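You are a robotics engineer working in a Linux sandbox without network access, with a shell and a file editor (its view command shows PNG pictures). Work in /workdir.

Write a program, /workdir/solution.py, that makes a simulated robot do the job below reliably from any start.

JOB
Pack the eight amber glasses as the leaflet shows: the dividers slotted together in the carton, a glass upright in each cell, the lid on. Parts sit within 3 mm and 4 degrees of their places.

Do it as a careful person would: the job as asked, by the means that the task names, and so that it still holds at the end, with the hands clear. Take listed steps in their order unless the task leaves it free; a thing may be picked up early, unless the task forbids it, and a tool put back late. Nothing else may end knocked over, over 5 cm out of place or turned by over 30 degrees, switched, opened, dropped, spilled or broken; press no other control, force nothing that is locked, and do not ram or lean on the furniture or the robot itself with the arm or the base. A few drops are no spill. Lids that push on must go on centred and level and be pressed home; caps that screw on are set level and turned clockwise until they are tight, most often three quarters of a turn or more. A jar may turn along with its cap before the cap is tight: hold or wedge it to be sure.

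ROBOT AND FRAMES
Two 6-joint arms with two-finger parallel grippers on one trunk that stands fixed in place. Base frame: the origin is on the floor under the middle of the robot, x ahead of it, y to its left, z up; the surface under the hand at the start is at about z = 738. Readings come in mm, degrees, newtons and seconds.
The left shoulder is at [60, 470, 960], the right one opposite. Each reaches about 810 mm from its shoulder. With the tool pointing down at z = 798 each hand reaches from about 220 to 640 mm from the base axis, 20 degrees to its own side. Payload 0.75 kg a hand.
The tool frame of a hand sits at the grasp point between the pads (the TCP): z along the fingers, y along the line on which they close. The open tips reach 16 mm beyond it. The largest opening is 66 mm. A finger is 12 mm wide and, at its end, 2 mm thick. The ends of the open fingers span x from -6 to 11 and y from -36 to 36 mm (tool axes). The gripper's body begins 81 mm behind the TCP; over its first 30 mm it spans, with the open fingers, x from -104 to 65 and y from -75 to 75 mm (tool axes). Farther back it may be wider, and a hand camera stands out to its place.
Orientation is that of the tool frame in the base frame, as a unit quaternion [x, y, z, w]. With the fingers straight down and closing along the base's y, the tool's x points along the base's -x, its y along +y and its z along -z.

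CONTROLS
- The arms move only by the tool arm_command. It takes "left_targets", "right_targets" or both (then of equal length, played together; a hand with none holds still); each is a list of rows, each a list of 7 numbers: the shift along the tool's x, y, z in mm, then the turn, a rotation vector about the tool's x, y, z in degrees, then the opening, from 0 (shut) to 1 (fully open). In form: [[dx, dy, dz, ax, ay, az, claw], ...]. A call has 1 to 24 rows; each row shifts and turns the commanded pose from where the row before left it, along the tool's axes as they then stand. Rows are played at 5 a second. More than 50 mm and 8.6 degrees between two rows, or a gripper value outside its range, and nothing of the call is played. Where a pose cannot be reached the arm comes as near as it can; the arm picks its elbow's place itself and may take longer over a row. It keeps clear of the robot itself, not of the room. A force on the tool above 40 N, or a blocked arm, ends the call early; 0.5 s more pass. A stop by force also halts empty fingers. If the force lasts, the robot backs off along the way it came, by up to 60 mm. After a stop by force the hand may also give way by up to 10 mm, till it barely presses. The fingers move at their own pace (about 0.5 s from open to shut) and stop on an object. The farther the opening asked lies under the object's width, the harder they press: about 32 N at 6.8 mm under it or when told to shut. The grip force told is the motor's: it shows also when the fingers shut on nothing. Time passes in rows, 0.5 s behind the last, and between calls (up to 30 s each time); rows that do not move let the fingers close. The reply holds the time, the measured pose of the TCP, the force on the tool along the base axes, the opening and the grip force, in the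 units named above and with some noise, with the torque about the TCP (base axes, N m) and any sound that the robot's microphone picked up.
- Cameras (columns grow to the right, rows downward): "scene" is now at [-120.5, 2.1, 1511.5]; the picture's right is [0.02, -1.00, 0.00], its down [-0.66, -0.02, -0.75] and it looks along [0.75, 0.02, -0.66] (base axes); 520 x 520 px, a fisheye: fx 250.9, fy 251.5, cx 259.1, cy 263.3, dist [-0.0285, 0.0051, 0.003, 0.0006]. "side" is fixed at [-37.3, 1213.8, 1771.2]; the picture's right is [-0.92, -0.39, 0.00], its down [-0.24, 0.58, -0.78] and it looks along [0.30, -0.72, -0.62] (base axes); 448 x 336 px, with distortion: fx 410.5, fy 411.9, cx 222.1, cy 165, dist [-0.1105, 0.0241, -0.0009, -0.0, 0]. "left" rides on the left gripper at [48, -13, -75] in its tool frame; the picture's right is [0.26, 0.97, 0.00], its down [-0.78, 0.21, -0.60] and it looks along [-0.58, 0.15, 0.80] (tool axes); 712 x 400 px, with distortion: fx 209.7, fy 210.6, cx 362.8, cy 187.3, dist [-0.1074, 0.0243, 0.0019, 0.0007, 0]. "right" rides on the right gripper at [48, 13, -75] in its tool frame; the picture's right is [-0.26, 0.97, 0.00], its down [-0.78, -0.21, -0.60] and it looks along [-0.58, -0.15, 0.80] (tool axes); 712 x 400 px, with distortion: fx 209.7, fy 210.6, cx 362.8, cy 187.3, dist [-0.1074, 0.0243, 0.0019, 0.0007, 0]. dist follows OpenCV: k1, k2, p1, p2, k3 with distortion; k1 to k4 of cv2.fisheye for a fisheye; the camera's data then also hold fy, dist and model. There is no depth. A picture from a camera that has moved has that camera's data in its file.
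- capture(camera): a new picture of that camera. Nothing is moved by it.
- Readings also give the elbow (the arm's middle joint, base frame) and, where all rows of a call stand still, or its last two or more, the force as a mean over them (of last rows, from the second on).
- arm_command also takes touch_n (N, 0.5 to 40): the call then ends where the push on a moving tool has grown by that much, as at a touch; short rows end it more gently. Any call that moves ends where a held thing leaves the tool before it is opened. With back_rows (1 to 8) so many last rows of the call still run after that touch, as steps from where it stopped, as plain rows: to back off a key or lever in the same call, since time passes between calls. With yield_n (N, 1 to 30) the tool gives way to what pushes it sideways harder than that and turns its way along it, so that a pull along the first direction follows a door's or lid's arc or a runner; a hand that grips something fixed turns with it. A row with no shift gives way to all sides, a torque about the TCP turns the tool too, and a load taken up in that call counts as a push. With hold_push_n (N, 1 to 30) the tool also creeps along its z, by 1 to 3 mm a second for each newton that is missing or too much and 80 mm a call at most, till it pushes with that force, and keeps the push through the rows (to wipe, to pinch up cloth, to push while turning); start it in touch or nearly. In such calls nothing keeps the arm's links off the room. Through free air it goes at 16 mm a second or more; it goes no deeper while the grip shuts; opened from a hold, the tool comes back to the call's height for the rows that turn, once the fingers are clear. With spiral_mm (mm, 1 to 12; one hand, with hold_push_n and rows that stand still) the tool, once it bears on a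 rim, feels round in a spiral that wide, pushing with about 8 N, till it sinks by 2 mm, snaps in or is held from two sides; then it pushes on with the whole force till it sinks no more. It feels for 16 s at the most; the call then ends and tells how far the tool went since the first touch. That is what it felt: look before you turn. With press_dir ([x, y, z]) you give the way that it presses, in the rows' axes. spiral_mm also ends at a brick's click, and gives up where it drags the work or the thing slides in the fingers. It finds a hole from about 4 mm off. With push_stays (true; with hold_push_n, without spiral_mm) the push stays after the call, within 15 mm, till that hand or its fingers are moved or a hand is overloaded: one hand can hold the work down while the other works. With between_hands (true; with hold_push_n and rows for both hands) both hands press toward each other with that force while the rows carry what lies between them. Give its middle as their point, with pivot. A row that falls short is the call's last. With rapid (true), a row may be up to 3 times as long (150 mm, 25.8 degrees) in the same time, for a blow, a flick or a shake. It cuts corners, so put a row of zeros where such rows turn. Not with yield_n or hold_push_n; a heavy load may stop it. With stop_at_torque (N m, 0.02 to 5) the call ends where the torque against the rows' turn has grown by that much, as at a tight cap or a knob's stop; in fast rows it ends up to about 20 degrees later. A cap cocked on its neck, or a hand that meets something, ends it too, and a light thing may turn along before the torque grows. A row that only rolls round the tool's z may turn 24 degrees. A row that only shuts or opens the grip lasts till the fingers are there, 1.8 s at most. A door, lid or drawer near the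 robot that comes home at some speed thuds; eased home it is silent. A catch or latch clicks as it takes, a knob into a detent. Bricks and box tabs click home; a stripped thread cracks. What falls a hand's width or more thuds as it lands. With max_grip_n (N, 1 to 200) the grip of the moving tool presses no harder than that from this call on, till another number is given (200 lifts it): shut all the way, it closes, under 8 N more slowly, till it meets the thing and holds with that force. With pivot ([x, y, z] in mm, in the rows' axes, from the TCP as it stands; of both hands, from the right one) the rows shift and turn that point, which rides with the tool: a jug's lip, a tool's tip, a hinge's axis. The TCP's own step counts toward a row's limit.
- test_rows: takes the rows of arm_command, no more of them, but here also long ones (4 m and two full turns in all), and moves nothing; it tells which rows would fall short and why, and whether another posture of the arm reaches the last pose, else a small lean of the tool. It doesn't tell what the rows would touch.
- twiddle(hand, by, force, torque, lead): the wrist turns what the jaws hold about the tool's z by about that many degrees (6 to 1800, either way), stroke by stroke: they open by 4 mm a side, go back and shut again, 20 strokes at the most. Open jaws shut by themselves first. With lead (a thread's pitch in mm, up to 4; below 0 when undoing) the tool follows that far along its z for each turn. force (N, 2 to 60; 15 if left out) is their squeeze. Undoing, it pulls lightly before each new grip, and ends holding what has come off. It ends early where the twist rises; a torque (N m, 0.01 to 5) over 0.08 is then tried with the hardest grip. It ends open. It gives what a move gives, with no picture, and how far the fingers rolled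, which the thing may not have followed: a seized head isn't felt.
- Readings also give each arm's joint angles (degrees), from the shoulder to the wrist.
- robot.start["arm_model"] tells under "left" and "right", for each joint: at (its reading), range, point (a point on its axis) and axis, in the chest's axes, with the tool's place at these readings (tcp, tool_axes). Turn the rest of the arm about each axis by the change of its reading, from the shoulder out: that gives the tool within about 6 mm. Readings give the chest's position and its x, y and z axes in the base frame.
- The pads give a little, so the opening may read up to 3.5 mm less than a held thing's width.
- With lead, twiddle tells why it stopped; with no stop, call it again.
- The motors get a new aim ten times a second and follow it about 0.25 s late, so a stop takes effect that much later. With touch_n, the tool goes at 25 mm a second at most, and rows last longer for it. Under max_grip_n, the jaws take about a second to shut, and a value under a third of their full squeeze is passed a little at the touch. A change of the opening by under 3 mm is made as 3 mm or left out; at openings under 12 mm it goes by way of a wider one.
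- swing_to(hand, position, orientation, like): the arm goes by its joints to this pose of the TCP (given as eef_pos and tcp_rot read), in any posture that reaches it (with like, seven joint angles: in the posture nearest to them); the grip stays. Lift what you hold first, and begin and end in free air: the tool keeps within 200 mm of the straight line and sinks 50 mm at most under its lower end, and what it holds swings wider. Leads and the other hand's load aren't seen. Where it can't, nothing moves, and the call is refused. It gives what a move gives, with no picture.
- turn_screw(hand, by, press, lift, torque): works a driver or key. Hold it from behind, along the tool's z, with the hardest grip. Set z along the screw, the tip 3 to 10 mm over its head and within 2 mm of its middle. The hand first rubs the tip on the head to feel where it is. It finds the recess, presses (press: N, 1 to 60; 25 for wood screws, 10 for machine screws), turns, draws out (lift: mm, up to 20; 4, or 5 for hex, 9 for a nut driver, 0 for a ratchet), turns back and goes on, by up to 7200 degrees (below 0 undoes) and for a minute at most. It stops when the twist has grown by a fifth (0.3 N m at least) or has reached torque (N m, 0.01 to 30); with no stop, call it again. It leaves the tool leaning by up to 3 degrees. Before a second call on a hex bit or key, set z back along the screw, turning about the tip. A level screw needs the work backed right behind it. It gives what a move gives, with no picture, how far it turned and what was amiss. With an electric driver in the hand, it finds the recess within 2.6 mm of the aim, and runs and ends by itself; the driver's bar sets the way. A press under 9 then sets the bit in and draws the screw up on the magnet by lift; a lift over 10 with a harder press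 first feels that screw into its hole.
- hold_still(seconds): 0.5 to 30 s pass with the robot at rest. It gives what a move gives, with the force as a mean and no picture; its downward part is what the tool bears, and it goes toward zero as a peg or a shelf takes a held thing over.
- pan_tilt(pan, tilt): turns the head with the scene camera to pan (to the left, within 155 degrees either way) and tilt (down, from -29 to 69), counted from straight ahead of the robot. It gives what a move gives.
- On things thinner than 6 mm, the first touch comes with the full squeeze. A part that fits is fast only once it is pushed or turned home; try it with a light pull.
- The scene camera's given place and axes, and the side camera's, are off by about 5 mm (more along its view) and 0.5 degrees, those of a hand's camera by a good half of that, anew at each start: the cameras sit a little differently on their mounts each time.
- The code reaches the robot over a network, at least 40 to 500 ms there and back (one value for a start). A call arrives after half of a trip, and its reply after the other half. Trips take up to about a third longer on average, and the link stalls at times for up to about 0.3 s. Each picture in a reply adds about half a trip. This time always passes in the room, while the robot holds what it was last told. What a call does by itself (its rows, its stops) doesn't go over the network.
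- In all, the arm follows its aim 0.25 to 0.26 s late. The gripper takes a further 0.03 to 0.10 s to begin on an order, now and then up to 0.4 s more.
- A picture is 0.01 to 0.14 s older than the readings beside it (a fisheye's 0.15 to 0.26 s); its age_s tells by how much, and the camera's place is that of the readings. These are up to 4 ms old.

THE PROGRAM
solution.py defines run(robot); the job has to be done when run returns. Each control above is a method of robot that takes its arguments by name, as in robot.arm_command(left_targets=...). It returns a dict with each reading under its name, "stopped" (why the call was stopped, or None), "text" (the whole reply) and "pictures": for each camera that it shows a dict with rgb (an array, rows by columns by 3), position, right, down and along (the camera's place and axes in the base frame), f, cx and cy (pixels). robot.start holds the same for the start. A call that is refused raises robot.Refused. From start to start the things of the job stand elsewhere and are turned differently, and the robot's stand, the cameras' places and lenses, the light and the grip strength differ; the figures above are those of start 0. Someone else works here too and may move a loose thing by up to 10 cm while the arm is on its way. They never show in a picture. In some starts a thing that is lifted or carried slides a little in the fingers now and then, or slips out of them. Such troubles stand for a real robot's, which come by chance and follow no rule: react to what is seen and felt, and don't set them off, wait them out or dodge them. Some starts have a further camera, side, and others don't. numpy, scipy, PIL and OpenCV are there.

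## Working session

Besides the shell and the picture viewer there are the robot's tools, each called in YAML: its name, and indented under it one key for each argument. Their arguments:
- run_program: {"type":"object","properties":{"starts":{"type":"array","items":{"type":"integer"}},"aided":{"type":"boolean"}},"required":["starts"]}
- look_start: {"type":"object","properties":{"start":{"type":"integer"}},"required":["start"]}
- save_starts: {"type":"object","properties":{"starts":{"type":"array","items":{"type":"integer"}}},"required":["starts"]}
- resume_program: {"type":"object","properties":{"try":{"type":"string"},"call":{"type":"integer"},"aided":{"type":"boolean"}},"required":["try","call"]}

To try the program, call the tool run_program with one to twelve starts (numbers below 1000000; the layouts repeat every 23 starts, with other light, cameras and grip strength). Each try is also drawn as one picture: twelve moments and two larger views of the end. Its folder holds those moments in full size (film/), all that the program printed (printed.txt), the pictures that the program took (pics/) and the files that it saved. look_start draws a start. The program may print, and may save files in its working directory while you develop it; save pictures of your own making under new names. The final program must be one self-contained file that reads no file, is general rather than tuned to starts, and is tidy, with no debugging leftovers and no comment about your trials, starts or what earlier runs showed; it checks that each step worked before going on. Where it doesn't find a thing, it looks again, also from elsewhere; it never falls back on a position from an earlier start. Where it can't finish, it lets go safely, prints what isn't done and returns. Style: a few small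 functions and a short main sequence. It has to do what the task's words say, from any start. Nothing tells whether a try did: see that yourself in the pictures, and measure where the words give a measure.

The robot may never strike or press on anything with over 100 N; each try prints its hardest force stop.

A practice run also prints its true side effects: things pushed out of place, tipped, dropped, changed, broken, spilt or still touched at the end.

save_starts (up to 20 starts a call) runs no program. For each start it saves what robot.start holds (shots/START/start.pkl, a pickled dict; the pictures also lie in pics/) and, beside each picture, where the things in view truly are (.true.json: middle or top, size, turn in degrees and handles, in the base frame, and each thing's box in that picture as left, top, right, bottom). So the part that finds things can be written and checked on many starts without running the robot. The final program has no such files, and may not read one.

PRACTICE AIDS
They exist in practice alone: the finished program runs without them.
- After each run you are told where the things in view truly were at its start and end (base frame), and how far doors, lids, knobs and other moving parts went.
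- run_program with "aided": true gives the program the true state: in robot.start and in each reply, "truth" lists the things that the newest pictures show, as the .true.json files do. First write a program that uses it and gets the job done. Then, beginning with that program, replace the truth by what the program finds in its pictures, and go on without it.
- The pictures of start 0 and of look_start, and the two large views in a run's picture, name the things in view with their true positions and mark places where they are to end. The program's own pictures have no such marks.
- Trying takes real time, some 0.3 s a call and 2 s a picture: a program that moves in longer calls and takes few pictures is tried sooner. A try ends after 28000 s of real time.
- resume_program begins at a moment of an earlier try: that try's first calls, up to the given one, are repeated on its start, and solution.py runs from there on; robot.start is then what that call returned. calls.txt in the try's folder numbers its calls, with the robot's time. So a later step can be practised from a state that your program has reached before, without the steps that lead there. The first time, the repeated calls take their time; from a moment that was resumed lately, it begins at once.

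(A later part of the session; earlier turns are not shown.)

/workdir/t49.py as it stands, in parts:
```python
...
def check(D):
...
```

run_program:
  starts: [354,355,356,357,358,359,360,361,362,363,364]
  aided: false

```text
start 354: the program ran to its end; ended at 1185 s after 548 calls; force stops 0; side effects: none; picture: runs/037_start354/film.png
truly, at the start (base frame, mm): glassware carton middle [581.0, -108.0, 769.0], turned -168.0 degrees; long divider middle [547.0, -328.0, 773.0], turned 2.0 degrees; short divider middle [544.0, -233.0, 773.0], turned 2.0 degrees; short divider middle [545.0, -264.0, 773.0], turned 2.0 degrees; short divider middle [546.0, -296.0, 773.0], turned 2.0 degrees; amber glass middle [425.0, 359.0, 779.0], turned 17.0 degrees; amber glass middle [504.0, 123.0, 779.0], turned -37.0 degrees; amber glass middle [722.0, 292.0, 779.0], turned -125.0 degrees; amber glass middle [552.0, 26.0, 779.0], turned -91.0 degrees; amber glass middle [565.0, 281.0, 779.0], turned -154.0 degrees; amber glass middle [627.0, 194.0, 779.0], turned -118.0 degrees; amber glass middle [645.0, 105.0, 779.0], turned 88.0 degrees; amber glass middle [324.0, 71.0, 779.0], turned 50.0 degrees; carton lid middle [468.0, -527.0, 784.0], turned 52.0 degrees; slotted block middle [546.0, -280.0, 750.0], turned 2.0 degrees; arrow block middle [448.0, 445.0, 768.0], turned -83.0 degrees
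truly, at the end (base frame, mm): glassware carton middle [312.0, -101.0, 769.0], turned -89.0 degrees; long divider middle [311.0, -100.0, 769.0], turned 91.0 degrees; short divider middle [311.0, -100.0, 769.0], turned 1.0 degrees; short divider middle [311.0, -40.0, 769.0], turned 0.0 degrees; short divider middle [312.0, -160.0, 769.0], turned 1.0 degrees; amber glass middle [279.0, -10.0, 783.0], turned -2.0 degrees; amber glass middle [341.0, -70.0, 783.0], turned -57.0 degrees; amber glass middle [343.0, -190.0, 783.0], turned -154.0 degrees; amber glass middle [282.0, -130.0, 783.0], turned -90.0 degrees; amber glass middle [340.0, -10.0, 783.0], turned 167.0 degrees; amber glass middle [342.0, -130.0, 783.0], turned -147.0 degrees; amber glass middle [283.0, -190.0, 783.0], turned 78.0 degrees; amber glass middle [282.0, -71.0, 783.0], turned 81.0 degrees; carton lid middle [313.0, -99.0, 812.0], turned 91.0 degrees; arrow block middle [448.0, 445.0, 768.0], turned -83.0 degrees; letter f block middle [445.0, 525.0, 768.0], turned -91.0 degrees
Trying again: a part is not where it should be.
The glasses are packed.

start 355: the program ran to its end; ended at 1286 s after 567 calls; force stops 0; side effects: none; picture: runs/037_start355/film.png
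truly, at the start (base frame, mm): glassware carton middle [431.0, -88.0, 770.0], turned -8.0 degrees; long divider middle [525.0, -335.0, 774.0], turned 4.0 degrees; short divider middle [519.0, -239.0, 774.0], turned 4.0 degrees; short divider middle [521.0, -271.0, 774.0], turned 4.0 degrees; short divider middle [523.0, -303.0, 774.0], turned 4.0 degrees; amber glass middle [638.0, 45.0, 780.0], turned -18.0 degrees; amber glass middle [567.0, 139.0, 780.0], turned -140.0 degrees; amber glass middle [467.0, 160.0, 780.0], turned -82.0 degrees; amber glass middle [493.0, 84.0, 780.0], turned 128.0 degrees; amber glass middle [583.0, 239.0, 780.0], turned 19.0 degrees; amber glass middle [655.0, 166.0, 780.0], turned 133.0 degrees; amber glass middle [644.0, -95.0, 780.0], turned 95.0 degrees; amber glass middle [406.0, 313.0, 780.0], turned -14.0 degrees; carton lid middle [619.0, -504.0, 785.0], turned -158.0 degrees; slotted block middle [522.0, -287.0, 751.0], turned 4.0 degrees; arrow block middle [477.0, 426.0, 769.0], turned -85.0 degrees
truly, at the end (base frame, mm): glassware carton middle [317.0, -54.0, 770.0], turned 90.0 degrees; long divider middle [317.0, -55.0, 770.0], turned 90.0 degrees; short divider middle [317.0, -55.0, 770.0], turned 0.0 degrees; short divider middle [317.0, 5.0, 770.0], turned 0.0 degrees; short divider middle [317.0, -116.0, 770.0], turned 0.0 degrees; amber glass middle [347.0, -25.0, 784.0], turned -108.0 degrees; amber glass middle [347.0, -84.0, 784.0], turned -151.0 degrees; amber glass middle [287.0, -25.0, 784.0], turned -76.0 degrees; amber glass middle [287.0, -145.0, 784.0], turned 110.0 degrees; amber glass middle [287.0, -85.0, 784.0], turned 8.0 degrees; amber glass middle [347.0, -146.0, 784.0], turned 123.0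 degrees; amber glass middle [347.0, 35.0, 784.0], turned 175.0 degrees; amber glass middle [286.0, 37.0, 784.0], turned -36.0 degrees; carton lid middle [319.0, -53.0, 813.0], turned -90.0 degrees; arrow block middle [477.0, 426.0, 769.0], turned -85.0 degrees; letter f block middle [476.0, 506.0, 769.0], turned -92.0 degrees
Trying again: a part is not where it should be.
The glasses are packed.

start 356: the program ran to its end; ended at 1180 s after 505 calls; force stops 0; side effects: none; picture: runs/037_start356/film.png
truly, at the start (base frame, mm): glassware carton middle [425.0, -46.0, 777.0], turned 103.0 degrees; long divider middle [577.0, -366.0, 781.0], turned -3.0 degrees; short divider middle [582.0, -271.0, 781.0], turned -3.0 degrees; short divider middle [581.0, -303.0, 781.0], turned -3.0 degrees; short divider middle [579.0, -335.0, 781.0], turned -3.0 degrees; amber glass middle [575.0, -194.0, 787.0], turned 30.0 degrees; amber glass middle [455.0, 175.0, 787.0], turned -48.0 degrees; amber glass middle [332.0, 297.0, 787.0], turned 172.0 degrees; amber glass middle [531.0, 133.0, 787.0], turned -6.0 degrees; amber glass middle [612.0, 299.0, 787.0], turned 22.0 degrees; amber glass middle [291.0, 170.0, 787.0], turned 10.0 degrees; amber glass middle [603.0, -44.0, 787.0], turned 50.0 degrees; amber glass middle [533.0, 214.0, 787.0], turned 52.0 degrees; carton lid middle [487.0, -571.0, 792.0], turned -76.0 degrees; arrow block middle [394.0, 401.0, 776.0], turned -79.0 degrees; letter u block middle [503.0, 414.0, 776.0], turned -88.0 degrees
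truly, at the end (base frame, mm): glassware carton middle [312.0, -62.0, 777.0], turned 90.0 degrees; long divider middle [312.0, -63.0, 777.0], turned 90.0 degrees; short divider middle [312.0, -63.0, 777.0], turned 0.0 degrees; short divider middle [312.0, -123.0, 777.0], turned 0.0 degrees; short divider middle [312.0, -4.0, 777.0], turned 0.0 degrees; amber glass middle [341.0, -31.0, 791.0], turned 50.0 degrees; amber glass middle [281.0, -91.0, 791.0], turned -38.0 degrees; amber glass middle [280.0, 28.0, 791.0], turned 151.0 degrees; amber glass middle [342.0, 28.0, 791.0], turned -25.0 degrees; amber glass middle [341.0, -152.0, 791.0], turned 12.0 degrees; amber glass middle [281.0, -31.0, 791.0], turned -71.0 degrees; amber glass middle [342.0, -92.0, 791.0], turned -21.0 degrees; amber glass middle [281.0, -152.0, 791.0], turned -8.0 degrees; carton lid middle [313.0, -61.0, 820.0], turned 90.0 degrees; letter f block middle [385.0, 480.0, 776.0], turned -86.0 degrees; arrow block middle [394.0, 401.0, 776.0], turned -79.0 degrees
Trying again: a part is not where it should be.
The glasses are packed.

start 357: the program ran to its end; ended at 1169 s after 513 calls; force stops 0; side effects: none; picture: runs/037_start357/film.png
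truly, at the start (base frame, mm): glassware carton middle [508.0, -178.0, 760.0], turned -174.0 degrees; long divider middle [449.0, -429.0, 764.0], turned 6.0 degrees; short divider middle [439.0, -333.0, 764.0], turned 6.0 degrees; short divider middle [442.0, -365.0, 764.0], turned 6.0 degrees; short divider middle [446.0, -397.0, 764.0], turned 6.0 degrees; amber glass middle [566.0, 193.0, 770.0], turned 28.0 degrees; amber glass middle [345.0, 300.0, 770.0], turned -151.0 degrees; amber glass middle [508.0, 284.0, 770.0], turned -171.0 degrees; amber glass middle [714.0, 161.0, 770.0], turned 165.0 degrees; amber glass middle [490.0, 113.0, 770.0], turned -99.0 degrees; amber glass middle [296.0, 12.0, 770.0], turned 91.0 degrees; amber glass middle [442.0, 215.0, 770.0], turned 11.0 degrees; amber glass middle [368.0, -60.0, 770.0], turned 48.0 degrees; carton lid middle [530.0, -575.0, 775.0], turned 162.0 degrees; arrow block middle [415.0, 366.0, 759.0], turned -84.0 degrees; slotted block middle [444.0, -381.0, 741.0], turned 6.0 degrees
truly, at the end (base frame, mm): glassware carton middle [375.0, -94.0, 760.0], turned -120.0 degrees; long divider middle [376.0, -93.0, 760.0], turned 60.0 degrees; short divider middle [376.0, -94.0, 760.0], turned -30.0 degrees; short divider middle [406.0, -42.0, 760.0], turned -30.0 degrees; short divider middle [346.0, -145.0, 760.0], turned -30.0 degrees; amber glass middle [416.0, -82.0, 774.0], turned -12.0 degrees; amber glass middle [393.0, -2.0, 774.0], turned 159.0 degrees; amber glass middle [303.0, -156.0, 774.0], turned 101.0 degrees; amber glass middle [356.0, -188.0, 774.0], turned 114.0 degrees; amber glass middle [387.0, -136.0, 774.0], turned -178.0 degrees; amber glass middle [445.0, -30.0, 774.0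], turned 71.0 degrees; amber glass middle [335.0, -104.0, 774.0], turned 2.0 degrees; amber glass middle [364.0, -52.0, 774.0], turned 8.0 degrees; carton lid middle [376.0, -93.0, 803.0], turned -120.0 degrees; letter f block middle [413.0, 446.0, 759.0], turned -92.0 degrees; letter o block middle [411.0, 526.0, 759.0], turned -90.0 degrees
The glasses are packed.

start 358: the program ran to its end; ended at 1349 s after 551 calls; force stops 0; side effects: none; picture: runs/037_start358/film.png
truly, at the start (base frame, mm): glassware carton middle [492.0, 13.0, 773.0], turned -91.0 degrees; long divider middle [435.0, -274.0, 777.0], turned 14.0 degrees; short divider middle [412.0, -181.0, 777.0], turned 14.0 degrees; short divider middle [420.0, -212.0, 777.0], turned 14.0 degrees; short divider middle [428.0, -243.0, 777.0], turned 14.0 degrees; amber glass middle [652.0, -151.0, 783.0], turned -131.0 degrees; amber glass middle [612.0, 55.0, 783.0], turned 27.0 degrees; amber glass middle [375.0, 334.0, 783.0], turned -11.0 degrees; amber glass middle [335.0, 60.0, 783.0], turned 163.0 degrees; amber glass middle [434.0, 210.0, 783.0], turned -99.0 degrees; amber glass middle [584.0, 342.0, 783.0], turned 64.0 degrees; amber glass middle [486.0, 440.0, 783.0], turned 27.0 degrees; amber glass middle [292.0, 217.0, 783.0], turned -55.0 degrees; carton lid middle [527.0, -467.0, 788.0], turned 66.0 degrees; slotted block middle [424.0, -228.0, 754.0], turned 14.0 degrees; arrow block middle [449.0, 514.0, 772.0], turned -86.0 degrees
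truly, at the end (base frame, mm): glassware carton middle [391.0, -57.0, 773.0], turned -165.0 degrees; long divider middle [391.0, -57.0, 773.0], turned 15.0 degrees; short divider middle [334.0, -73.0, 773.0], turned 106.0 degrees; short divider middle [449.0, -41.0, 773.0], turned 106.0 degrees; short divider middle [391.0, -57.0, 773.0], turned 105.0 degrees; amber glass middle [428.0, -78.0, 787.0], turned -91.0 degrees; amber glass middle [486.0, -62.0, 787.0], turned 33.0 degrees; amber glass middle [312.0, -110.0, 787.0], turned 158.0 degrees; amber glass middle [370.0, -93.0, 787.0], turned -68.0 degrees; amber glass middle [295.0, -51.0, 787.0], turned 148.0 degrees; amber glass middle [469.0, -4.0, 787.0], turned -3.0 degrees; amber glass middle [354.0, -36.0, 787.0], turned -60.0 degrees; carton lid middle [391.0, -56.0, 816.0], turned 15.0 degrees; arrow block middle [449.0, 514.0, 772.0], turned -86.0 degrees; letter f block middle [451.0, 594.0, 772.0], turned -94.0 degrees; slotted block middle [423.0, -229.0, 754.0], turned 13.0 degrees
Trying again: a part is not where it should be.
Trying again: the left arm was stopped: stopped in row 5 (left hand): the held thing left the tool; the commanded pose is now the measured one.
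The glasses are packed.

start 359: the program ran to its end; ended at 1043 s after 492 calls; force stops 0; side effects: none; picture: runs/037_start359/film.png
truly, at the start (base frame, mm): glassware carton middle [463.0, 36.0, 777.0], turned 91.0 degrees; long divider middle [633.0, -241.0, 781.0], turned 3.0 degrees; short divider middle [629.0, -145.0, 781.0], turned 3.0 degrees; short divider middle [630.0, -177.0, 781.0], turned 3.0 degrees; short divider middle [632.0, -209.0, 781.0], turned 3.0 degrees; amber glass middle [441.0, 261.0, 787.0], turned 138.0 degrees; amber glass middle [378.0, 421.0, 787.0], turned -154.0 degrees; amber glass middle [455.0, 376.0, 787.0], turned -69.0 degrees; amber glass middle [326.0, 95.0, 787.0], turned 153.0 degrees; amber glass middle [329.0, 196.0, 787.0], turned -84.0 degrees; amber glass middle [604.0, 221.0, 787.0], turned 129.0 degrees; amber glass middle [589.0, 351.0, 787.0], turned -120.0 degrees; amber glass middle [605.0, 145.0, 787.0], turned -80.0 degrees; carton lid middle [628.0, -368.0, 792.0], turned -12.0 degrees; arrow block middle [449.0, 523.0, 776.0], turned -88.0 degrees
truly, at the end (base frame, mm): glassware carton middle [305.0, -78.0, 777.0], turned 90.0 degrees; long divider middle [305.0, -78.0, 777.0], turned 90.0 degrees; short divider middle [305.0, -18.0, 777.0], turned 0.0 degrees; short divider middle [305.0, -138.0, 777.0], turned 0.0 degrees; short divider middle [305.0, -78.0, 777.0], turned 0.0 degrees; amber glass middle [335.0, 12.0, 791.0], turned 108.0 degrees; amber glass middle [275.0, 13.0, 791.0], turned 166.0 degrees; amber glass middle [274.0, -108.0, 791.0], turned -109.0 degrees; amber glass middle [273.0, -168.0, 791.0], turned 122.0 degrees; amber glass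 middle [274.0, -48.0, 791.0], turned -84.0 degrees; amber glass middle [334.0, -168.0, 791.0], turned 119.0 degrees; amber glass middle [336.0, -48.0, 791.0], turned -160.0 degrees; amber glass middle [334.0, -109.0, 791.0], turned -101.0 degrees; carton lid middle [306.0, -77.0, 820.0], turned 89.0 degrees; arrow block middle [449.0, 523.0, 776.0], turned -88.0 degrees; letter f block middle [453.0, 603.0, 776.0], turned -96.0 degrees
The glasses are packed.

start 360: the program ran to its end; ended at 1295 s after 538 calls; force stops 0; side effects: none; picture: runs/037_start360/film.png
truly, at the start (base frame, mm): glassware carton middle [530.0, -105.0, 769.0], turned 6.0 degrees; long divider middle [611.0, -363.0, 773.0], turned -8.0 degrees; short divider middle [625.0, -268.0, 773.0], turned -8.0 degrees; short divider middle [621.0, -300.0, 773.0], turned -8.0 degrees; short divider middle [616.0, -332.0, 773.0], turned -8.0 degrees; amber glass middle [323.0, -64.0, 779.0], turned -99.0 degrees; amber glass middle [574.0, 101.0, 779.0], turned 21.0 degrees; amber glass middle [451.0, 93.0, 779.0], turned -138.0 degrees; amber glass middle [478.0, 10.0, 779.0], turned 123.0 degrees; amber glass middle [458.0, 218.0, 779.0], turned 24.0 degrees; amber glass middle [596.0, 232.0, 779.0], turned 129.0 degrees; amber glass middle [303.0, 37.0, 779.0], turned 42.0 degrees; amber glass middle [357.0, 275.0, 779.0], turned 3.0 degrees; carton lid middle [545.0, -524.0, 784.0], turned -163.0 degrees; arrow block middle [405.0, 376.0, 768.0], turned -80.0 degrees; letter u block middle [515.0, 388.0, 768.0], turned -89.0 degrees
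truly, at the end (base frame, mm): glassware carton middle [318.0, -49.0, 769.0], turned 90.0 degrees; long divider middle [317.0, -49.0, 769.0], turned 90.0 degrees; short divider middle [317.0, 11.0, 769.0], turned 0.0 degrees; short divider middle [318.0, -109.0, 769.0], turned 1.0 degrees; short divider middle [318.0, -49.0, 769.0], turned 0.0 degrees; amber glass middle [348.0, -141.0, 783.0], turned -98.0 degrees; amber glass middle [347.0, 40.0, 783.0], turned 1.0 degrees; amber glass middle [347.0, -20.0, 783.0], turned -138.0 degrees; amber glass middle [348.0, -79.0, 783.0], turned 113.0 degrees; amber glass middle [287.0, -78.0, 783.0], turned 14.0 degrees; amber glass middle [287.0, -139.0, 783.0], turned 78.0 degrees; amber glass middle [287.0, -19.0, 783.0], turned 53.0 degrees; amber glass middle [287.0, 40.0, 783.0], turned -15.0 degrees; carton lid middle [319.0, -48.0, 812.0], turned -90.0 degrees; letter f block middle [397.0, 456.0, 768.0], turned -87.0 degrees; letter o block middle [389.0, 535.0, 768.0], turned -86.0 degrees
The glasses are packed.

start 361: the program ran to its end; ended at 1223 s after 586 calls; force stops 0; side effects: none; picture: runs/037_start361/film.png
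truly, at the start (base frame, mm): glassware carton middle [426.0, 14.0, 763.0], turned 8.0 degrees; long divider middle [612.0, -297.0, 767.0], turned 9.0 degrees; short divider middle [596.0, -203.0, 767.0], turned 9.0 degrees; short divider middle [602.0, -234.0, 767.0], turned 9.0 degrees; short divider middle [607.0, -266.0, 767.0], turned 9.0 degrees; amber glass middle [714.0, -122.0, 773.0], turned 117.0 degrees; amber glass middle [453.0, 321.0, 773.0], turned 174.0 degrees; amber glass middle [325.0, 174.0, 773.0], turned 66.0 degrees; amber glass middle [526.0, 295.0, 773.0], turned 143.0 degrees; amber glass middle [629.0, 194.0, 773.0], turned -158.0 degrees; amber glass middle [651.0, 336.0, 773.0], turned -92.0 degrees; amber glass middle [609.0, -89.0, 773.0], turned 78.0 degrees; amber glass middle [320.0, 304.0, 773.0], turned -43.0 degrees; carton lid middle [469.0, -457.0, 778.0], turned 5.0 degrees; arrow block middle [423.0, 458.0, 762.0], turned -80.0 degrees; letter u block middle [532.0, 468.0, 762.0], turned -89.0 degrees
truly, at the end (base frame, mm): glassware carton middle [317.0, -66.0, 763.0], turned 90.0 degrees; long divider middle [317.0, -66.0, 763.0], turned 91.0 degrees; short divider middle [318.0, -126.0, 763.0], turned 0.0 degrees; short divider middle [316.0, -6.0, 763.0], turned 1.0 degrees; short divider middle [317.0, -66.0, 763.0], turned 1.0 degrees; amber glass middle [289.0, -98.0, 777.0], turned -177.0 degrees; amber glass middle [287.0, -36.0, 777.0], turned 62.0 degrees; amber glass middle [347.0, -36.0, 777.0], turned 111.0 degrees; amber glass middle [347.0, -156.0, 777.0], turned -168.0 degrees; amber glass middle [348.0, -95.0, 777.0], turned -142.0 degrees; amber glass middle [347.0, 25.0, 777.0], turned 97.0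 degrees; amber glass middle [286.0, 23.0, 777.0], turned -59.0 degrees; carton lid middle [318.0, -65.0, 806.0], turned 90.0 degrees; arrow block middle [423.0, 458.0, 762.0], turned -80.0 degrees; letter f block middle [415.0, 538.0, 762.0], turned -88.0 degrees; letter o block middle [408.0, 617.0, 762.0], turned -86.0 degrees
The glasses are packed.

start 362: the program ran to its end; ended at 1504 s after 719 calls; force stops 1, the hardest at 40 N; side effects: none; picture: runs/037_start362/film.png
truly, at the start (base frame, mm): glassware carton middle [507.0, 3.0, 775.0], turned -3.0 degrees; long divider middle [510.0, -258.0, 779.0], turned 2.0 degrees; short divider middle [506.0, -162.0, 779.0], turned 2.0 degrees; short divider middle [507.0, -194.0, 779.0], turned 2.0 degrees; short divider middle [509.0, -226.0, 779.0], turned 2.0 degrees; amber glass middle [657.0, 388.0, 785.0], turned 25.0 degrees; amber glass middle [594.0, 124.0, 785.0], turned 31.0 degrees; amber glass middle [297.0, 295.0, 785.0], turned 120.0 degrees; amber glass middle [440.0, 140.0, 785.0], turned 70.0 degrees; amber glass middle [684.0, 211.0, 785.0], turned -138.0 degrees; amber glass middle [507.0, 242.0, 785.0], turned -14.0 degrees; amber glass middle [530.0, 169.0, 785.0], turned 89.0 degrees; amber glass middle [340.0, 171.0, 785.0], turned -8.0 degrees; carton lid middle [539.0, -432.0, 790.0], turned -34.0 degrees; arrow block middle [472.0, 446.0, 774.0], turned -87.0 degrees; letter u block middle [582.0, 442.0, 774.0], turned -96.0 degrees
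truly, at the end (base frame, mm): glassware carton middle [314.0, -64.0, 775.0], turned 89.0 degrees; long divider middle [314.0, -64.0, 775.0], turned 89.0 degrees; short divider middle [314.0, -64.0, 775.0], turned -1.0 degrees; short divider middle [316.0, -5.0, 775.0], turned -1.0 degrees; short divider middle [313.0, -125.0, 775.0], turned -1.0 degrees; amber glass middle [344.0, -35.0, 789.0], turned -17.0 degrees; amber glass middle [342.0, -154.0, 789.0], turned 28.0 degrees; amber glass middle [285.0, -33.0, 789.0], turned 105.0 degrees; amber glass middle [285.0, 27.0, 789.0], turned 32.0 degrees; amber glass middle [344.0, -96.0, 789.0], turned -124.0 degrees; amber glass middle [282.0, -154.0, 789.0], turned -29.0 degrees; amber glass middle [346.0, 26.0, 789.0], turned 88.0 degrees; amber glass middle [283.0, -92.0, 789.0], turned -30.0 degrees; carton lid middle [315.0, -63.0, 818.0], turned 89.0 degrees; arrow block middle [472.0, 446.0, 774.0], turned -87.0 degrees; letter f block middle [475.0, 526.0, 774.0], turned -95.0 degrees
Trying again: a part is not where it should be.
Trying again: the left arm was stopped: stopped in row 1 (left hand): the held thing left the tool; the commanded pose is now the measured one.
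Trying again: the left arm was stopped: stopped in row 7 (left hand): the force on the tool passed its limit at 40 N (the readings are from after the stop); the commanded pose is now the measured one.
Trying again: the left arm was stopped: stopped in row 8 (left hand): the held thing left the tool; the commanded pose is now the measured one.
The glasses are packed.

start 363: the program ran to its end; ended at 1051 s after 482 calls; force stops 0; side effects: none; picture: runs/037_start363/film.png
truly, at the start (base frame, mm): glassware carton middle [407.0, -84.0, 776.0], turned -163.0 degrees; long divider middle [535.0, -315.0, 780.0], turned -4.0 degrees; short divider middle [541.0, -220.0, 780.0], turned -4.0 degrees; short divider middle [539.0, -251.0, 780.0], turned -4.0 degrees; short divider middle [537.0, -283.0, 780.0], turned -4.0 degrees; amber glass middle [456.0, 187.0, 786.0], turned 95.0 degrees; amber glass middle [547.0, 234.0, 786.0], turned -155.0 degrees; amber glass middle [730.0, 305.0, 786.0], turned 91.0 degrees; amber glass middle [689.0, -73.0, 786.0], turned 135.0 degrees; amber glass middle [650.0, 307.0, 786.0], turned 99.0 degrees; amber glass middle [516.0, 390.0, 786.0], turned -163.0 degrees; amber glass middle [349.0, 296.0, 786.0], turned 94.0 degrees; amber glass middle [584.0, 91.0, 786.0], turned -160.0 degrees; carton lid middle [599.0, -496.0, 791.0], turned 174.0 degrees; arrow block middle [454.0, 459.0, 775.0], turned -84.0 degrees; slotted block middle [538.0, -267.0, 757.0], turned -4.0 degrees
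truly, at the end (base frame, mm): glassware carton middle [410.0, -83.0, 776.0], turned -163.0 degrees; long divider middle [410.0, -83.0, 776.0], turned 17.0 degrees; short divider middle [410.0, -83.0, 776.0], turned 107.0 degrees; short divider middle [468.0, -66.0, 776.0], turned 107.0 degrees; short divider middle [353.0, -100.0, 776.0], turned 107.0 degrees; amber glass middle [430.0, -45.0, 790.0], turned 92.0 degrees; amber glass middle [487.0, -29.0, 790.0], turned 172.0 degrees; amber glass middle [390.0, -120.0, 790.0], turned 48.0 degrees; amber glass middle [505.0, -86.0, 790.0], turned 82.0 degrees; amber glass middle [332.0, -137.0, 790.0], turned 66.0 degrees; amber glass middle [372.0, -63.0, 790.0], turned 165.0 degrees; amber glass middle [315.0, -80.0, 790.0], turned 121.0 degrees; amber glass middle [447.0, -104.0, 790.0], turned -162.0 degrees; carton lid middle [410.0, -82.0, 819.0], turned -163.0 degrees; arrow block middle [454.0, 459.0, 775.0], turned -84.0 degrees; letter f block middle [452.0, 539.0, 775.0], turned -92.0 degrees
Trying again: a part is not where it should be.
The glasses are packed.

start 364: the program ran to its end; ended at 1453 s after 598 calls; force stops 0; side effects: none; picture: runs/037_start364/film.png
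truly, at the start (base frame, mm): glassware carton middle [489.0, -92.0, 766.0], turned -170.0 degrees; long divider middle [479.0, -329.0, 770.0], turned -13.0 degrees; short divider middle [500.0, -236.0, 770.0], turned -13.0 degrees; short divider middle [493.0, -267.0, 770.0], turned -13.0 degrees; short divider middle [486.0, -298.0, 770.0], turned -13.0 degrees; amber glass middle [755.0, 299.0, 776.0], turned -77.0 degrees; amber glass middle [454.0, 145.0, 776.0], turned -33.0 degrees; amber glass middle [380.0, 99.0, 776.0], turned -154.0 degrees; amber glass middle [391.0, 242.0, 776.0], turned 59.0 degrees; amber glass middle [618.0, 241.0, 776.0], turned -13.0 degrees; amber glass middle [311.0, 252.0, 776.0], turned -17.0 degrees; amber glass middle [534.0, 236.0, 776.0], turned 175.0 degrees; amber glass middle [529.0, 109.0, 776.0], turned 55.0 degrees; carton lid middle [667.0, -522.0, 781.0], turned 28.0 degrees; slotted block middle [489.0, -283.0, 747.0], turned -13.0 degrees; arrow block middle [462.0, 419.0, 765.0], turned -86.0 degrees
truly, at the end (base frame, mm): glassware carton middle [312.0, -87.0, 766.0], turned -90.0 degrees; long divider middle [312.0, -87.0, 766.0], turned 90.0 degrees; short divider middle [312.0, -87.0, 766.0], turned -1.0 degrees; short divider middle [312.0, -27.0, 766.0], turned 0.0 degrees; short divider middle [311.0, -147.0, 766.0], turned 0.0 degrees; amber glass middle [342.0, -178.0, 780.0], turned -139.0 degrees; amber glass middle [342.0, -56.0, 780.0], turned -45.0 degrees; amber glass middle [282.0, 3.0, 780.0], turned -30.0 degrees; amber glass middle [342.0, 4.0, 780.0], turned 26.0 degrees; amber glass middle [342.0, -117.0, 780.0], turned -45.0 degrees; amber glass middle [281.0, -117.0, 780.0],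 turned 2.0 degrees; amber glass middle [282.0, -176.0, 780.0], turned 74.0 degrees; amber glass middle [282.0, -56.0, 780.0], turned -5.0 degrees; carton lid middle [313.0, -85.0, 809.0], turned 90.0 degrees; arrow block middle [462.0, 419.0, 765.0], turned -86.0 degrees; letter f block middle [462.0, 499.0, 765.0], turned -93.0 degrees
Trying again: the left arm was stopped: stopped in row 5 (left hand): the held thing left the tool; the commanded pose is now the measured one.
Trying again: the left arm was stopped: stopped in row 5 (left hand): the held thing left the tool; the commanded pose is now the measured one.
The glasses are packed.
```

```bash
cd /workdir && python3 - <<'E'
from t49 import check
check({
354:"312 -101 -89;311 -100 91;311 -100 1,311 -40 0,312 -160 1;279 -10,341 -70,343 -190,282 -130,340 -10,342 -130,283 -190,282 -71;313 -99 91",
355:"317 -54 90;317 -55 90;317 -55 0,317 5 0,317 -116 0;347 -25,347 -84,287 -25,287 -145,287 -85,347 -146,347 35,286 37;319 -53 -90",
356:"312 -62 90;312 -63 90;312 -63 0,312 -123 0,312 -4 0;341 -31,281 -91,280 28,342 28,341 -152,281 -31,342 -92,281 -152;313 -61 90",
357:"375 -94 -120;376 -93 60;376 -94 -30,406 -42 -30,346 -145 -30;416 -82,393 -2,303 -156,356 -188,387 -136,445 -30,335 -104,364 -52;376 -93 -120",
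358:"391 -57 -165;391 -57 15;334 -73 106,449 -41 106,391 -57 105;428 -78,486 -62,312 -110,370 -93,295 -51,469 -4,354 -36;391 -56 15",
359:"305 -78 90;305 -78 90;305 -18 0,305 -138 0,305 -78 0;335 12,275 13,274 -108,273 -168,274 -48,334 -168,336 -48,334 -109;306 -77 89",
360:"318 -49 90;317 -49 90;317 11 0,318 -109 1,318 -49 0;348 -141,347 40,347 -20,348 -79,287 -78,287 -139,287 -19,287 40;319 -48 -90",
361:"317 -66 90;317 -66 91;318 -126 0,316 -6 1,317 -66 1;289 -98,287 -36,347 -36,347 -156,348 -95,347 25,286 23;318 -65 90",
362:"314 -64 89;314 -64 89;314 -64 -1,316 -5 -1,313 -125 -1;344 -35,342 -154,285 -33,285 27,344 -96,282 -154,346 26,283 -92;315 -63 89",
363:"410 -83 -163;410 -83 17;410 -83 107,468 -66 107,353 -100 107;430 -45,487 -29,390 -120,505 -86,332 -137,372 -63,315 -80,447 -104;410 -82 -163",
364:"312 -87 -90;312 -87 90;312 -87 -1,312 -27 0,311 -147 0;342 -178,342 -56,282 3,342 4,342 -117,281 -117,282 -176,282 -56;313 -85 90"})
E
for s in 358 361 362 364; do echo $s; ls runs/037_start$s/pics | grep png | sed 's/.png//; s/_scene/S/; s/[0-9]*_left/l/; s/[0-9]*_right/r/' | tr '\n' ' ' | sed 's/ \([lr]\)/\1/g'; echo; done; grep -v "arm_command$\|capture$" runs/037_start362/calls.txt
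```

```text
354 long 1.4 short 1.4 3 glass [1.6 1.6 2.1] 8 cells lid 2.2 turn 1.0
355 long 1.0 short 2.0 3 glass [1.  1.4 2. ] 8 cells lid 2.2 turn 0.0
356 long 1.0 short 2.0 3 glass [1.4 1.4 2. ] 8 cells lid 1.4 turn 0.0
357 long 1.4 short 1.4 3 glass [1.4 1.4 1.4] 8 cells lid 1.4 turn 0.0
358 long 0.0 short 1.1 3 glass [0.8 1.3 1.4] 7 cells lid 1.0 turn 1.0
359 long 0.0 short 0.0 3 glass [1.  1.4 2. ] 8 cells lid 1.4 turn 1.0
360 long 1.0 short 1.0 3 glass [1.4 1.4 2. ] 8 cells lid 1.4 turn 1.0
361 long 0.0 short 1.0 3 glass [1.4 1.4 2.8] 7 cells lid 1.4 turn 1.0
362 long 0.0 short 1.4 3 glass [0.8 1.5 1.6] 8 cells lid 1.4 turn 0.0
363 long 0.0 short 0.8 3 glass [1.  1.2 1.2] 8 cells lid 1.0 turn 0.0
364 long 0.0 short 1.0 3 glass [1. 1. 1.] 8 cells lid 2.2 turn 1.0
358
lr 000S 000_side 007Srrll 020Srrrrr 045S 046Srrrlrlrlrlrlrrll 100Srrrlrlrlrlrl 140Srrrlrlrlrlrl 183Srrrlrlrlrlrlrlrrll 236Slllrlrlrlr 268Sll 277Sllll 297Sllrrrlrlrlrl 332Slllrlrlrlr 364Srrrlrlrlrl 391Slllrlrlrlr 424Slllrlrlrlr 453Slllrlrlrlr 485Slllll 510Slllrlrlrlrrrll 550S 551Srrrlrlrlrlrrll 
361
lr 000S 000_side 007Srrll 020Srrrrr 046S 047Srrrlrlrlrlrlrrll 107Srrrlrlrlrlrlrl 151Srrrlrlrlrlrl 189Srrrlrlrlrlrlrrll 241Slllrlrlrlr 274Slllrlrlrlr 306Slllrlrlrlr 335Srrrlrlrlrl 372Slllrlr 393Srrrlrlrlrl 429Slllrlrlrlr 468Srrrlrl 488Slllrlrlrlr 521Srrrlrl 540Slllrlrlrlrrrll 584S 585Srrrlrlrlrlrrll 
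362
lr 000S 000_side 007Srrll 020Srrrrr 048S 049Srrrlrlrlrlrlrrll 103Srrrlrlrlrlrl 139Srrrlrlrlrlrl 179Srrrlrlrlrlrlrlrrll 243Sll 251Slllllrlrlrlr 294Slllrlrlrlr 326Srrrlrl 346Slllrlrlrlr 381Srrrlrl 404Slllrlrlrlr 433Sll 449Slllllrlrlrlr 488Slllrlrlrlr 523Slllrlrlrlr 550Sll 561Sll 579Slllllll 608Slllrlrlrlrrrll 649Srrrlrl 668Srrrlrl 686Srrrlrlrrll 720S 721Srrrlrlrlrlrrll 
364
lr 000S 000_side 007Srrll 020Srrrrr 046S 047Srrrlrlrlrlrlrrll 103Srrrlrlrlrlrl 139Srrrlrlrlrlrl 177Srrrlrlrlrlrlrrll 230Slllrlrlrlr 268Slllrlrlrlr 299Sll 314Sllll 333Sllllllrlrlrlr 369Slllrlrlrlr 399Slllrlrlrlr 433Slllrlrlrlr 463Slllll 485Slllrlrlrlr 518Srrrlrl 538Slllll 561Slllrlrlrlrrrll 600S 601Srrrlrlrlrlrrll 
1 1.5 s pan_tilt
```

```bash
cd /workdir && ls runs/037_start362/pics | grep png | awk -F_ '$1>=545 && $1<=650' | tr '\n' ' '; python3 - <<'E'
import cv2,numpy as np,glob
d='runs/037_start362/pics/'
F=[f for f in sorted(glob.glob(d+'*.png')) if 550<=int(f[len(d):len(d)+3])<=595]
def r(f):
    im=cv2.imread(f)
    im=cv2.resize(im[120:320,70:426],(534,300),interpolation=cv2.INTER_CUBIC) if 'scene' in f else cv2.resize(cv2.rotate(im,cv2.ROTATE_180),(534,300),interpolation=cv2.INTER_AREA)
    cv2.putText(im,f[len(d):-4],(5,15),0,.5,(0,255,255),1);return im
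I=[r(f) for f in F][:12]
I+=[I[0]*0]*(-len(I)%3)
cv2.imwrite('v/c362.png',np.vstack([np.hstack(I[i:i+3]) for i in range(0,len(I),3)]))
E
```

```text
548_left.png 549_right.png 550_scene.png 553_left.png 555_left.png 561_scene.png 563_left.png 565_left.png 579_scene.png 581_left.png 583_left.png 586_left.png 588_left.png 597_left.png 600_left.png 607_left.png 608_scene.png 610_left.png 612_left.png 618_left.png 619_right.png 621_left.png 622_right.png 624_left.png 625_right.png 635_left.png 636_right.png 641_right.png 643_right.png 646_left.png 648_left.png 649_scene.png 
```

View /workdir/v/c362.png

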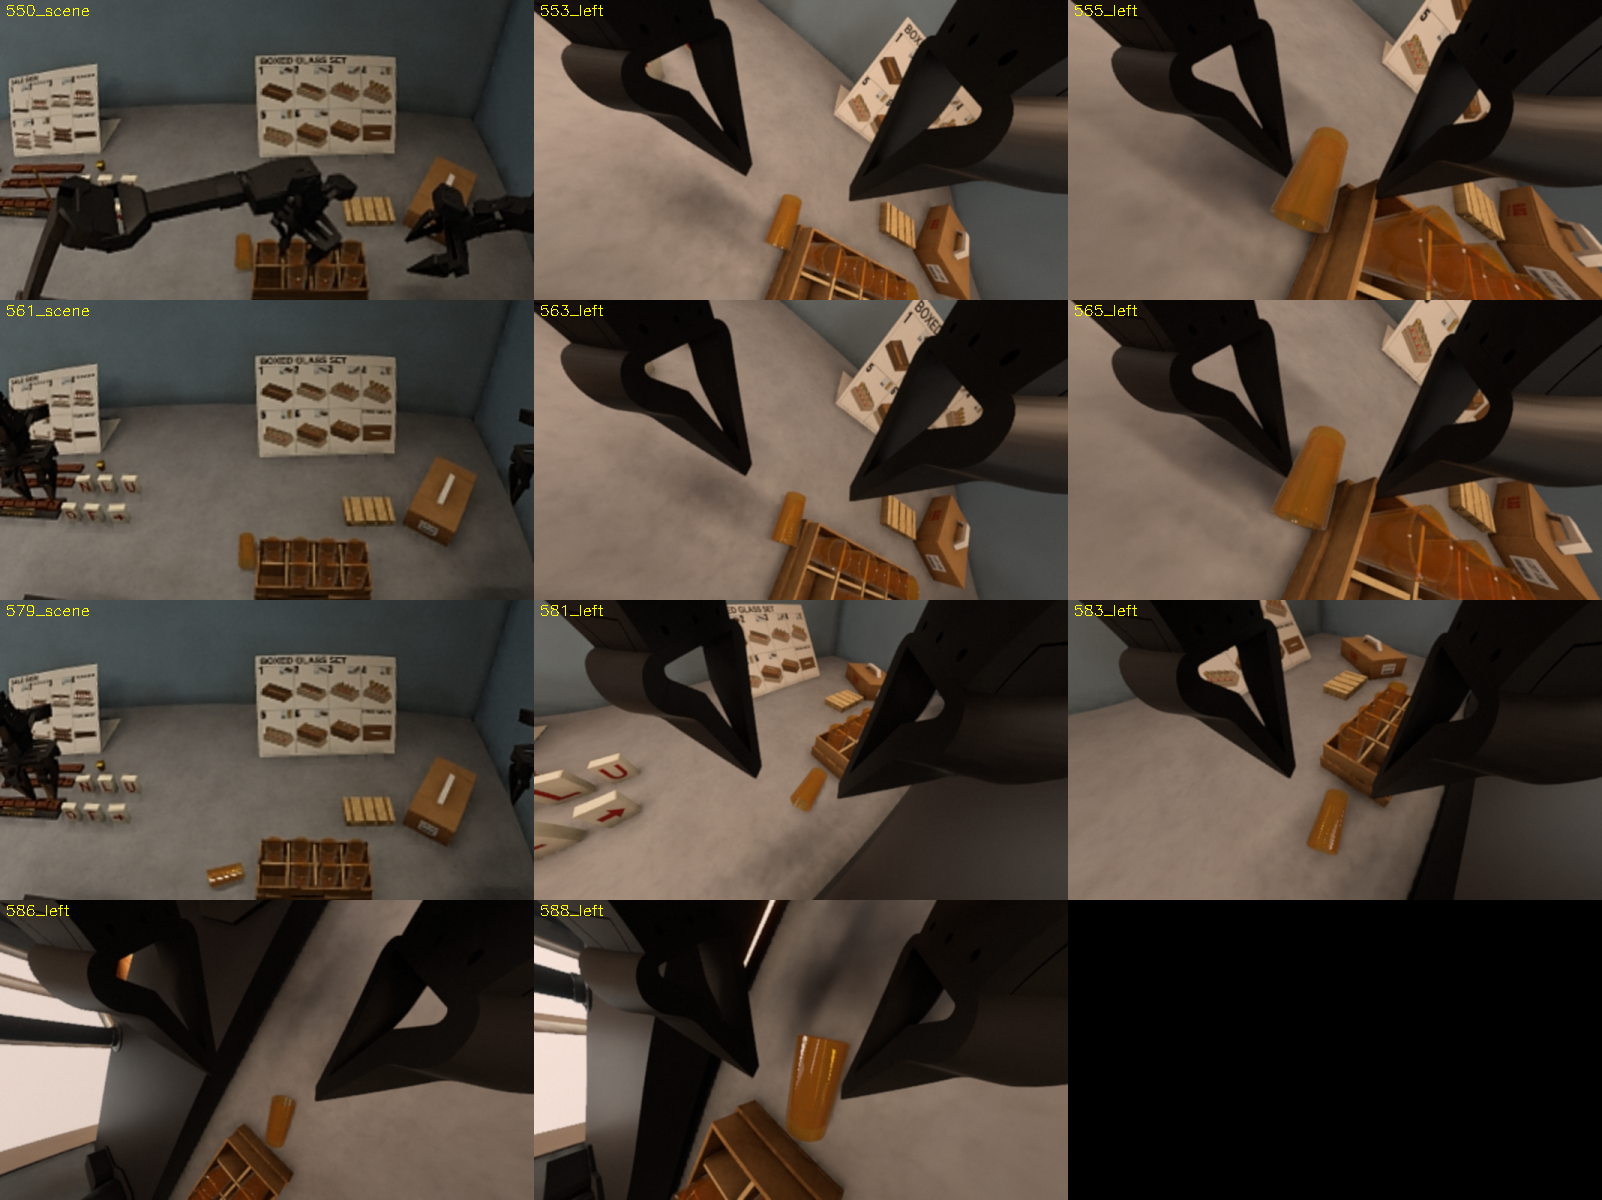

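```bash
cd /workdir && python3 - <<'E'
import cv2,numpy as np,glob,os
def after(s,n,k):
    d=glob.glob(f'runs/03[67]_start{s}/pics/')[0]
    return [f for f in sorted(glob.glob(d+'*.png')) if int(os.path.basename(f)[:3])>=n][k]
def r(f):
    im=cv2.imread(f)
    im=cv2.resize(im[160:335,100:411],(534,300),interpolation=cv2.INTER_CUBIC) if 'scene' in f else cv2.resize(cv2.rotate(im,cv2.ROTATE_180),(534,300),interpolation=cv2.INTER_AREA)
    cv2.putText(im,f[14:17]+' '+os.path.basename(f)[:-4],(5,15),0,.5,(0,255,255),1);return im
I=[r(after(*a)) for a in [(358,541,0),(361,575,0),(361,575,1),(358,268,0),(358,277,0),(358,297,0),(364,299,0),(364,314,0),(364,333,0)]]
cv2.imwrite('v/c037.png',np.vstack([np.hstack(I[i:i+3]) for i in range(0,len(I),3)]))
E
cmp solution.py bak/final036.py && echo same; grep -n "#" solution.py | grep -v "# ----" | cut -c1-130
```

```text
same
105:BACK, TOP, WALL, AMBER, ROBOT = range(5)        # what a line of sight can end on
106:FLOOR, RIM, LEDGE = 4.0, 60.0, 26.7             # heights in the carton
348:TABLE_X, TABLE_Y = (225, 860), (-740, 560)      # the part of the table that is searched
349:SEEN = 0.17                                     # the share of its edges by which a thing counts as seen
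574:CARRYING_HEIGHT, LOAD_HEIGHT = 185.0, 106.0                  # of the fingertips, and the least of what they hold
575:PAD = np.array([3.4, 0, 15.0])                               # the middle of the fingertips, in the tool's axes
576:LOWEST = np.array([-100, -28, 28, -150, 16, -165]) * DEG     # the joints' working range
578:RESERVE = np.array([5, 3.5, 5, 5, 8, 3]) * DEG               # how much farther they go if nothing else will do
579:SAG = np.array([0, -0.75, -0.45, 0, 0, 0]) * DEG             # how far the command has to lead each soft joint
580:FRICTION = np.array([14, 54, 40, 10, 15, 11]) / 100 * DEG    # and how much more in the way that it turns
582:PLATFORM_EDGE = grid([205], range(-700, 700, 10), 840)       # the front of the robot's own body
583:RIGHT_SIDE = -560.0                                          # and its side, beyond which a wall may stand
951:NEARLY = 25.0                                   # a part this near to a seat is taken to be meant for it
952:BORDER = grid(range(*TABLE_X, 10), [325])       # nothing is set down farther left, where other things stand
955:    "grips", "turns",               # the tool's poses on the part, and in how many turns about its axis they fit
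956:    "width", "force",               # the opening that is read while it is held, and the squeeze
957:    "opening", "release",           # the openings for taking it from the table and for letting it go
958:    "stops", "play",                # the heights at which it is checked, and the error allowed at the top and below
959:    "press", "tolerance"])          # how far it is pressed at the end, and how far off it may then be seen
1315:LIMIT = 3.1             # a part that is seen farther off than this is not in its place
1378:    carries.sort(key=lambda carry: carry.cost - 4 * slant(carry.grip) ** 2)     # far ones first, while there is room
```

View /workdir/v/c037.png

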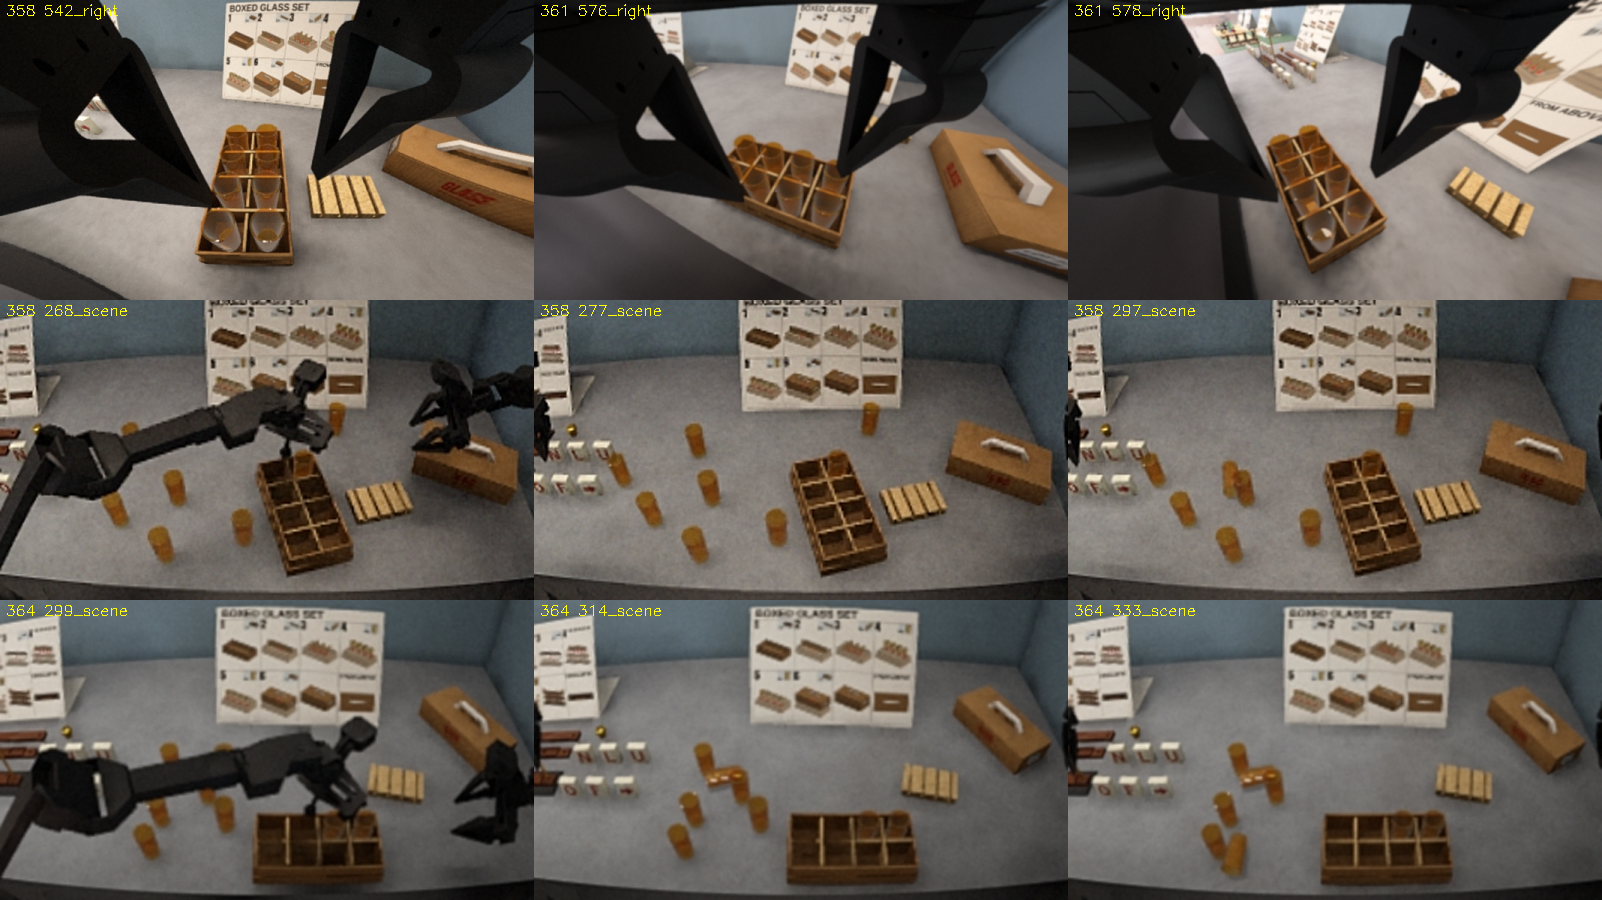

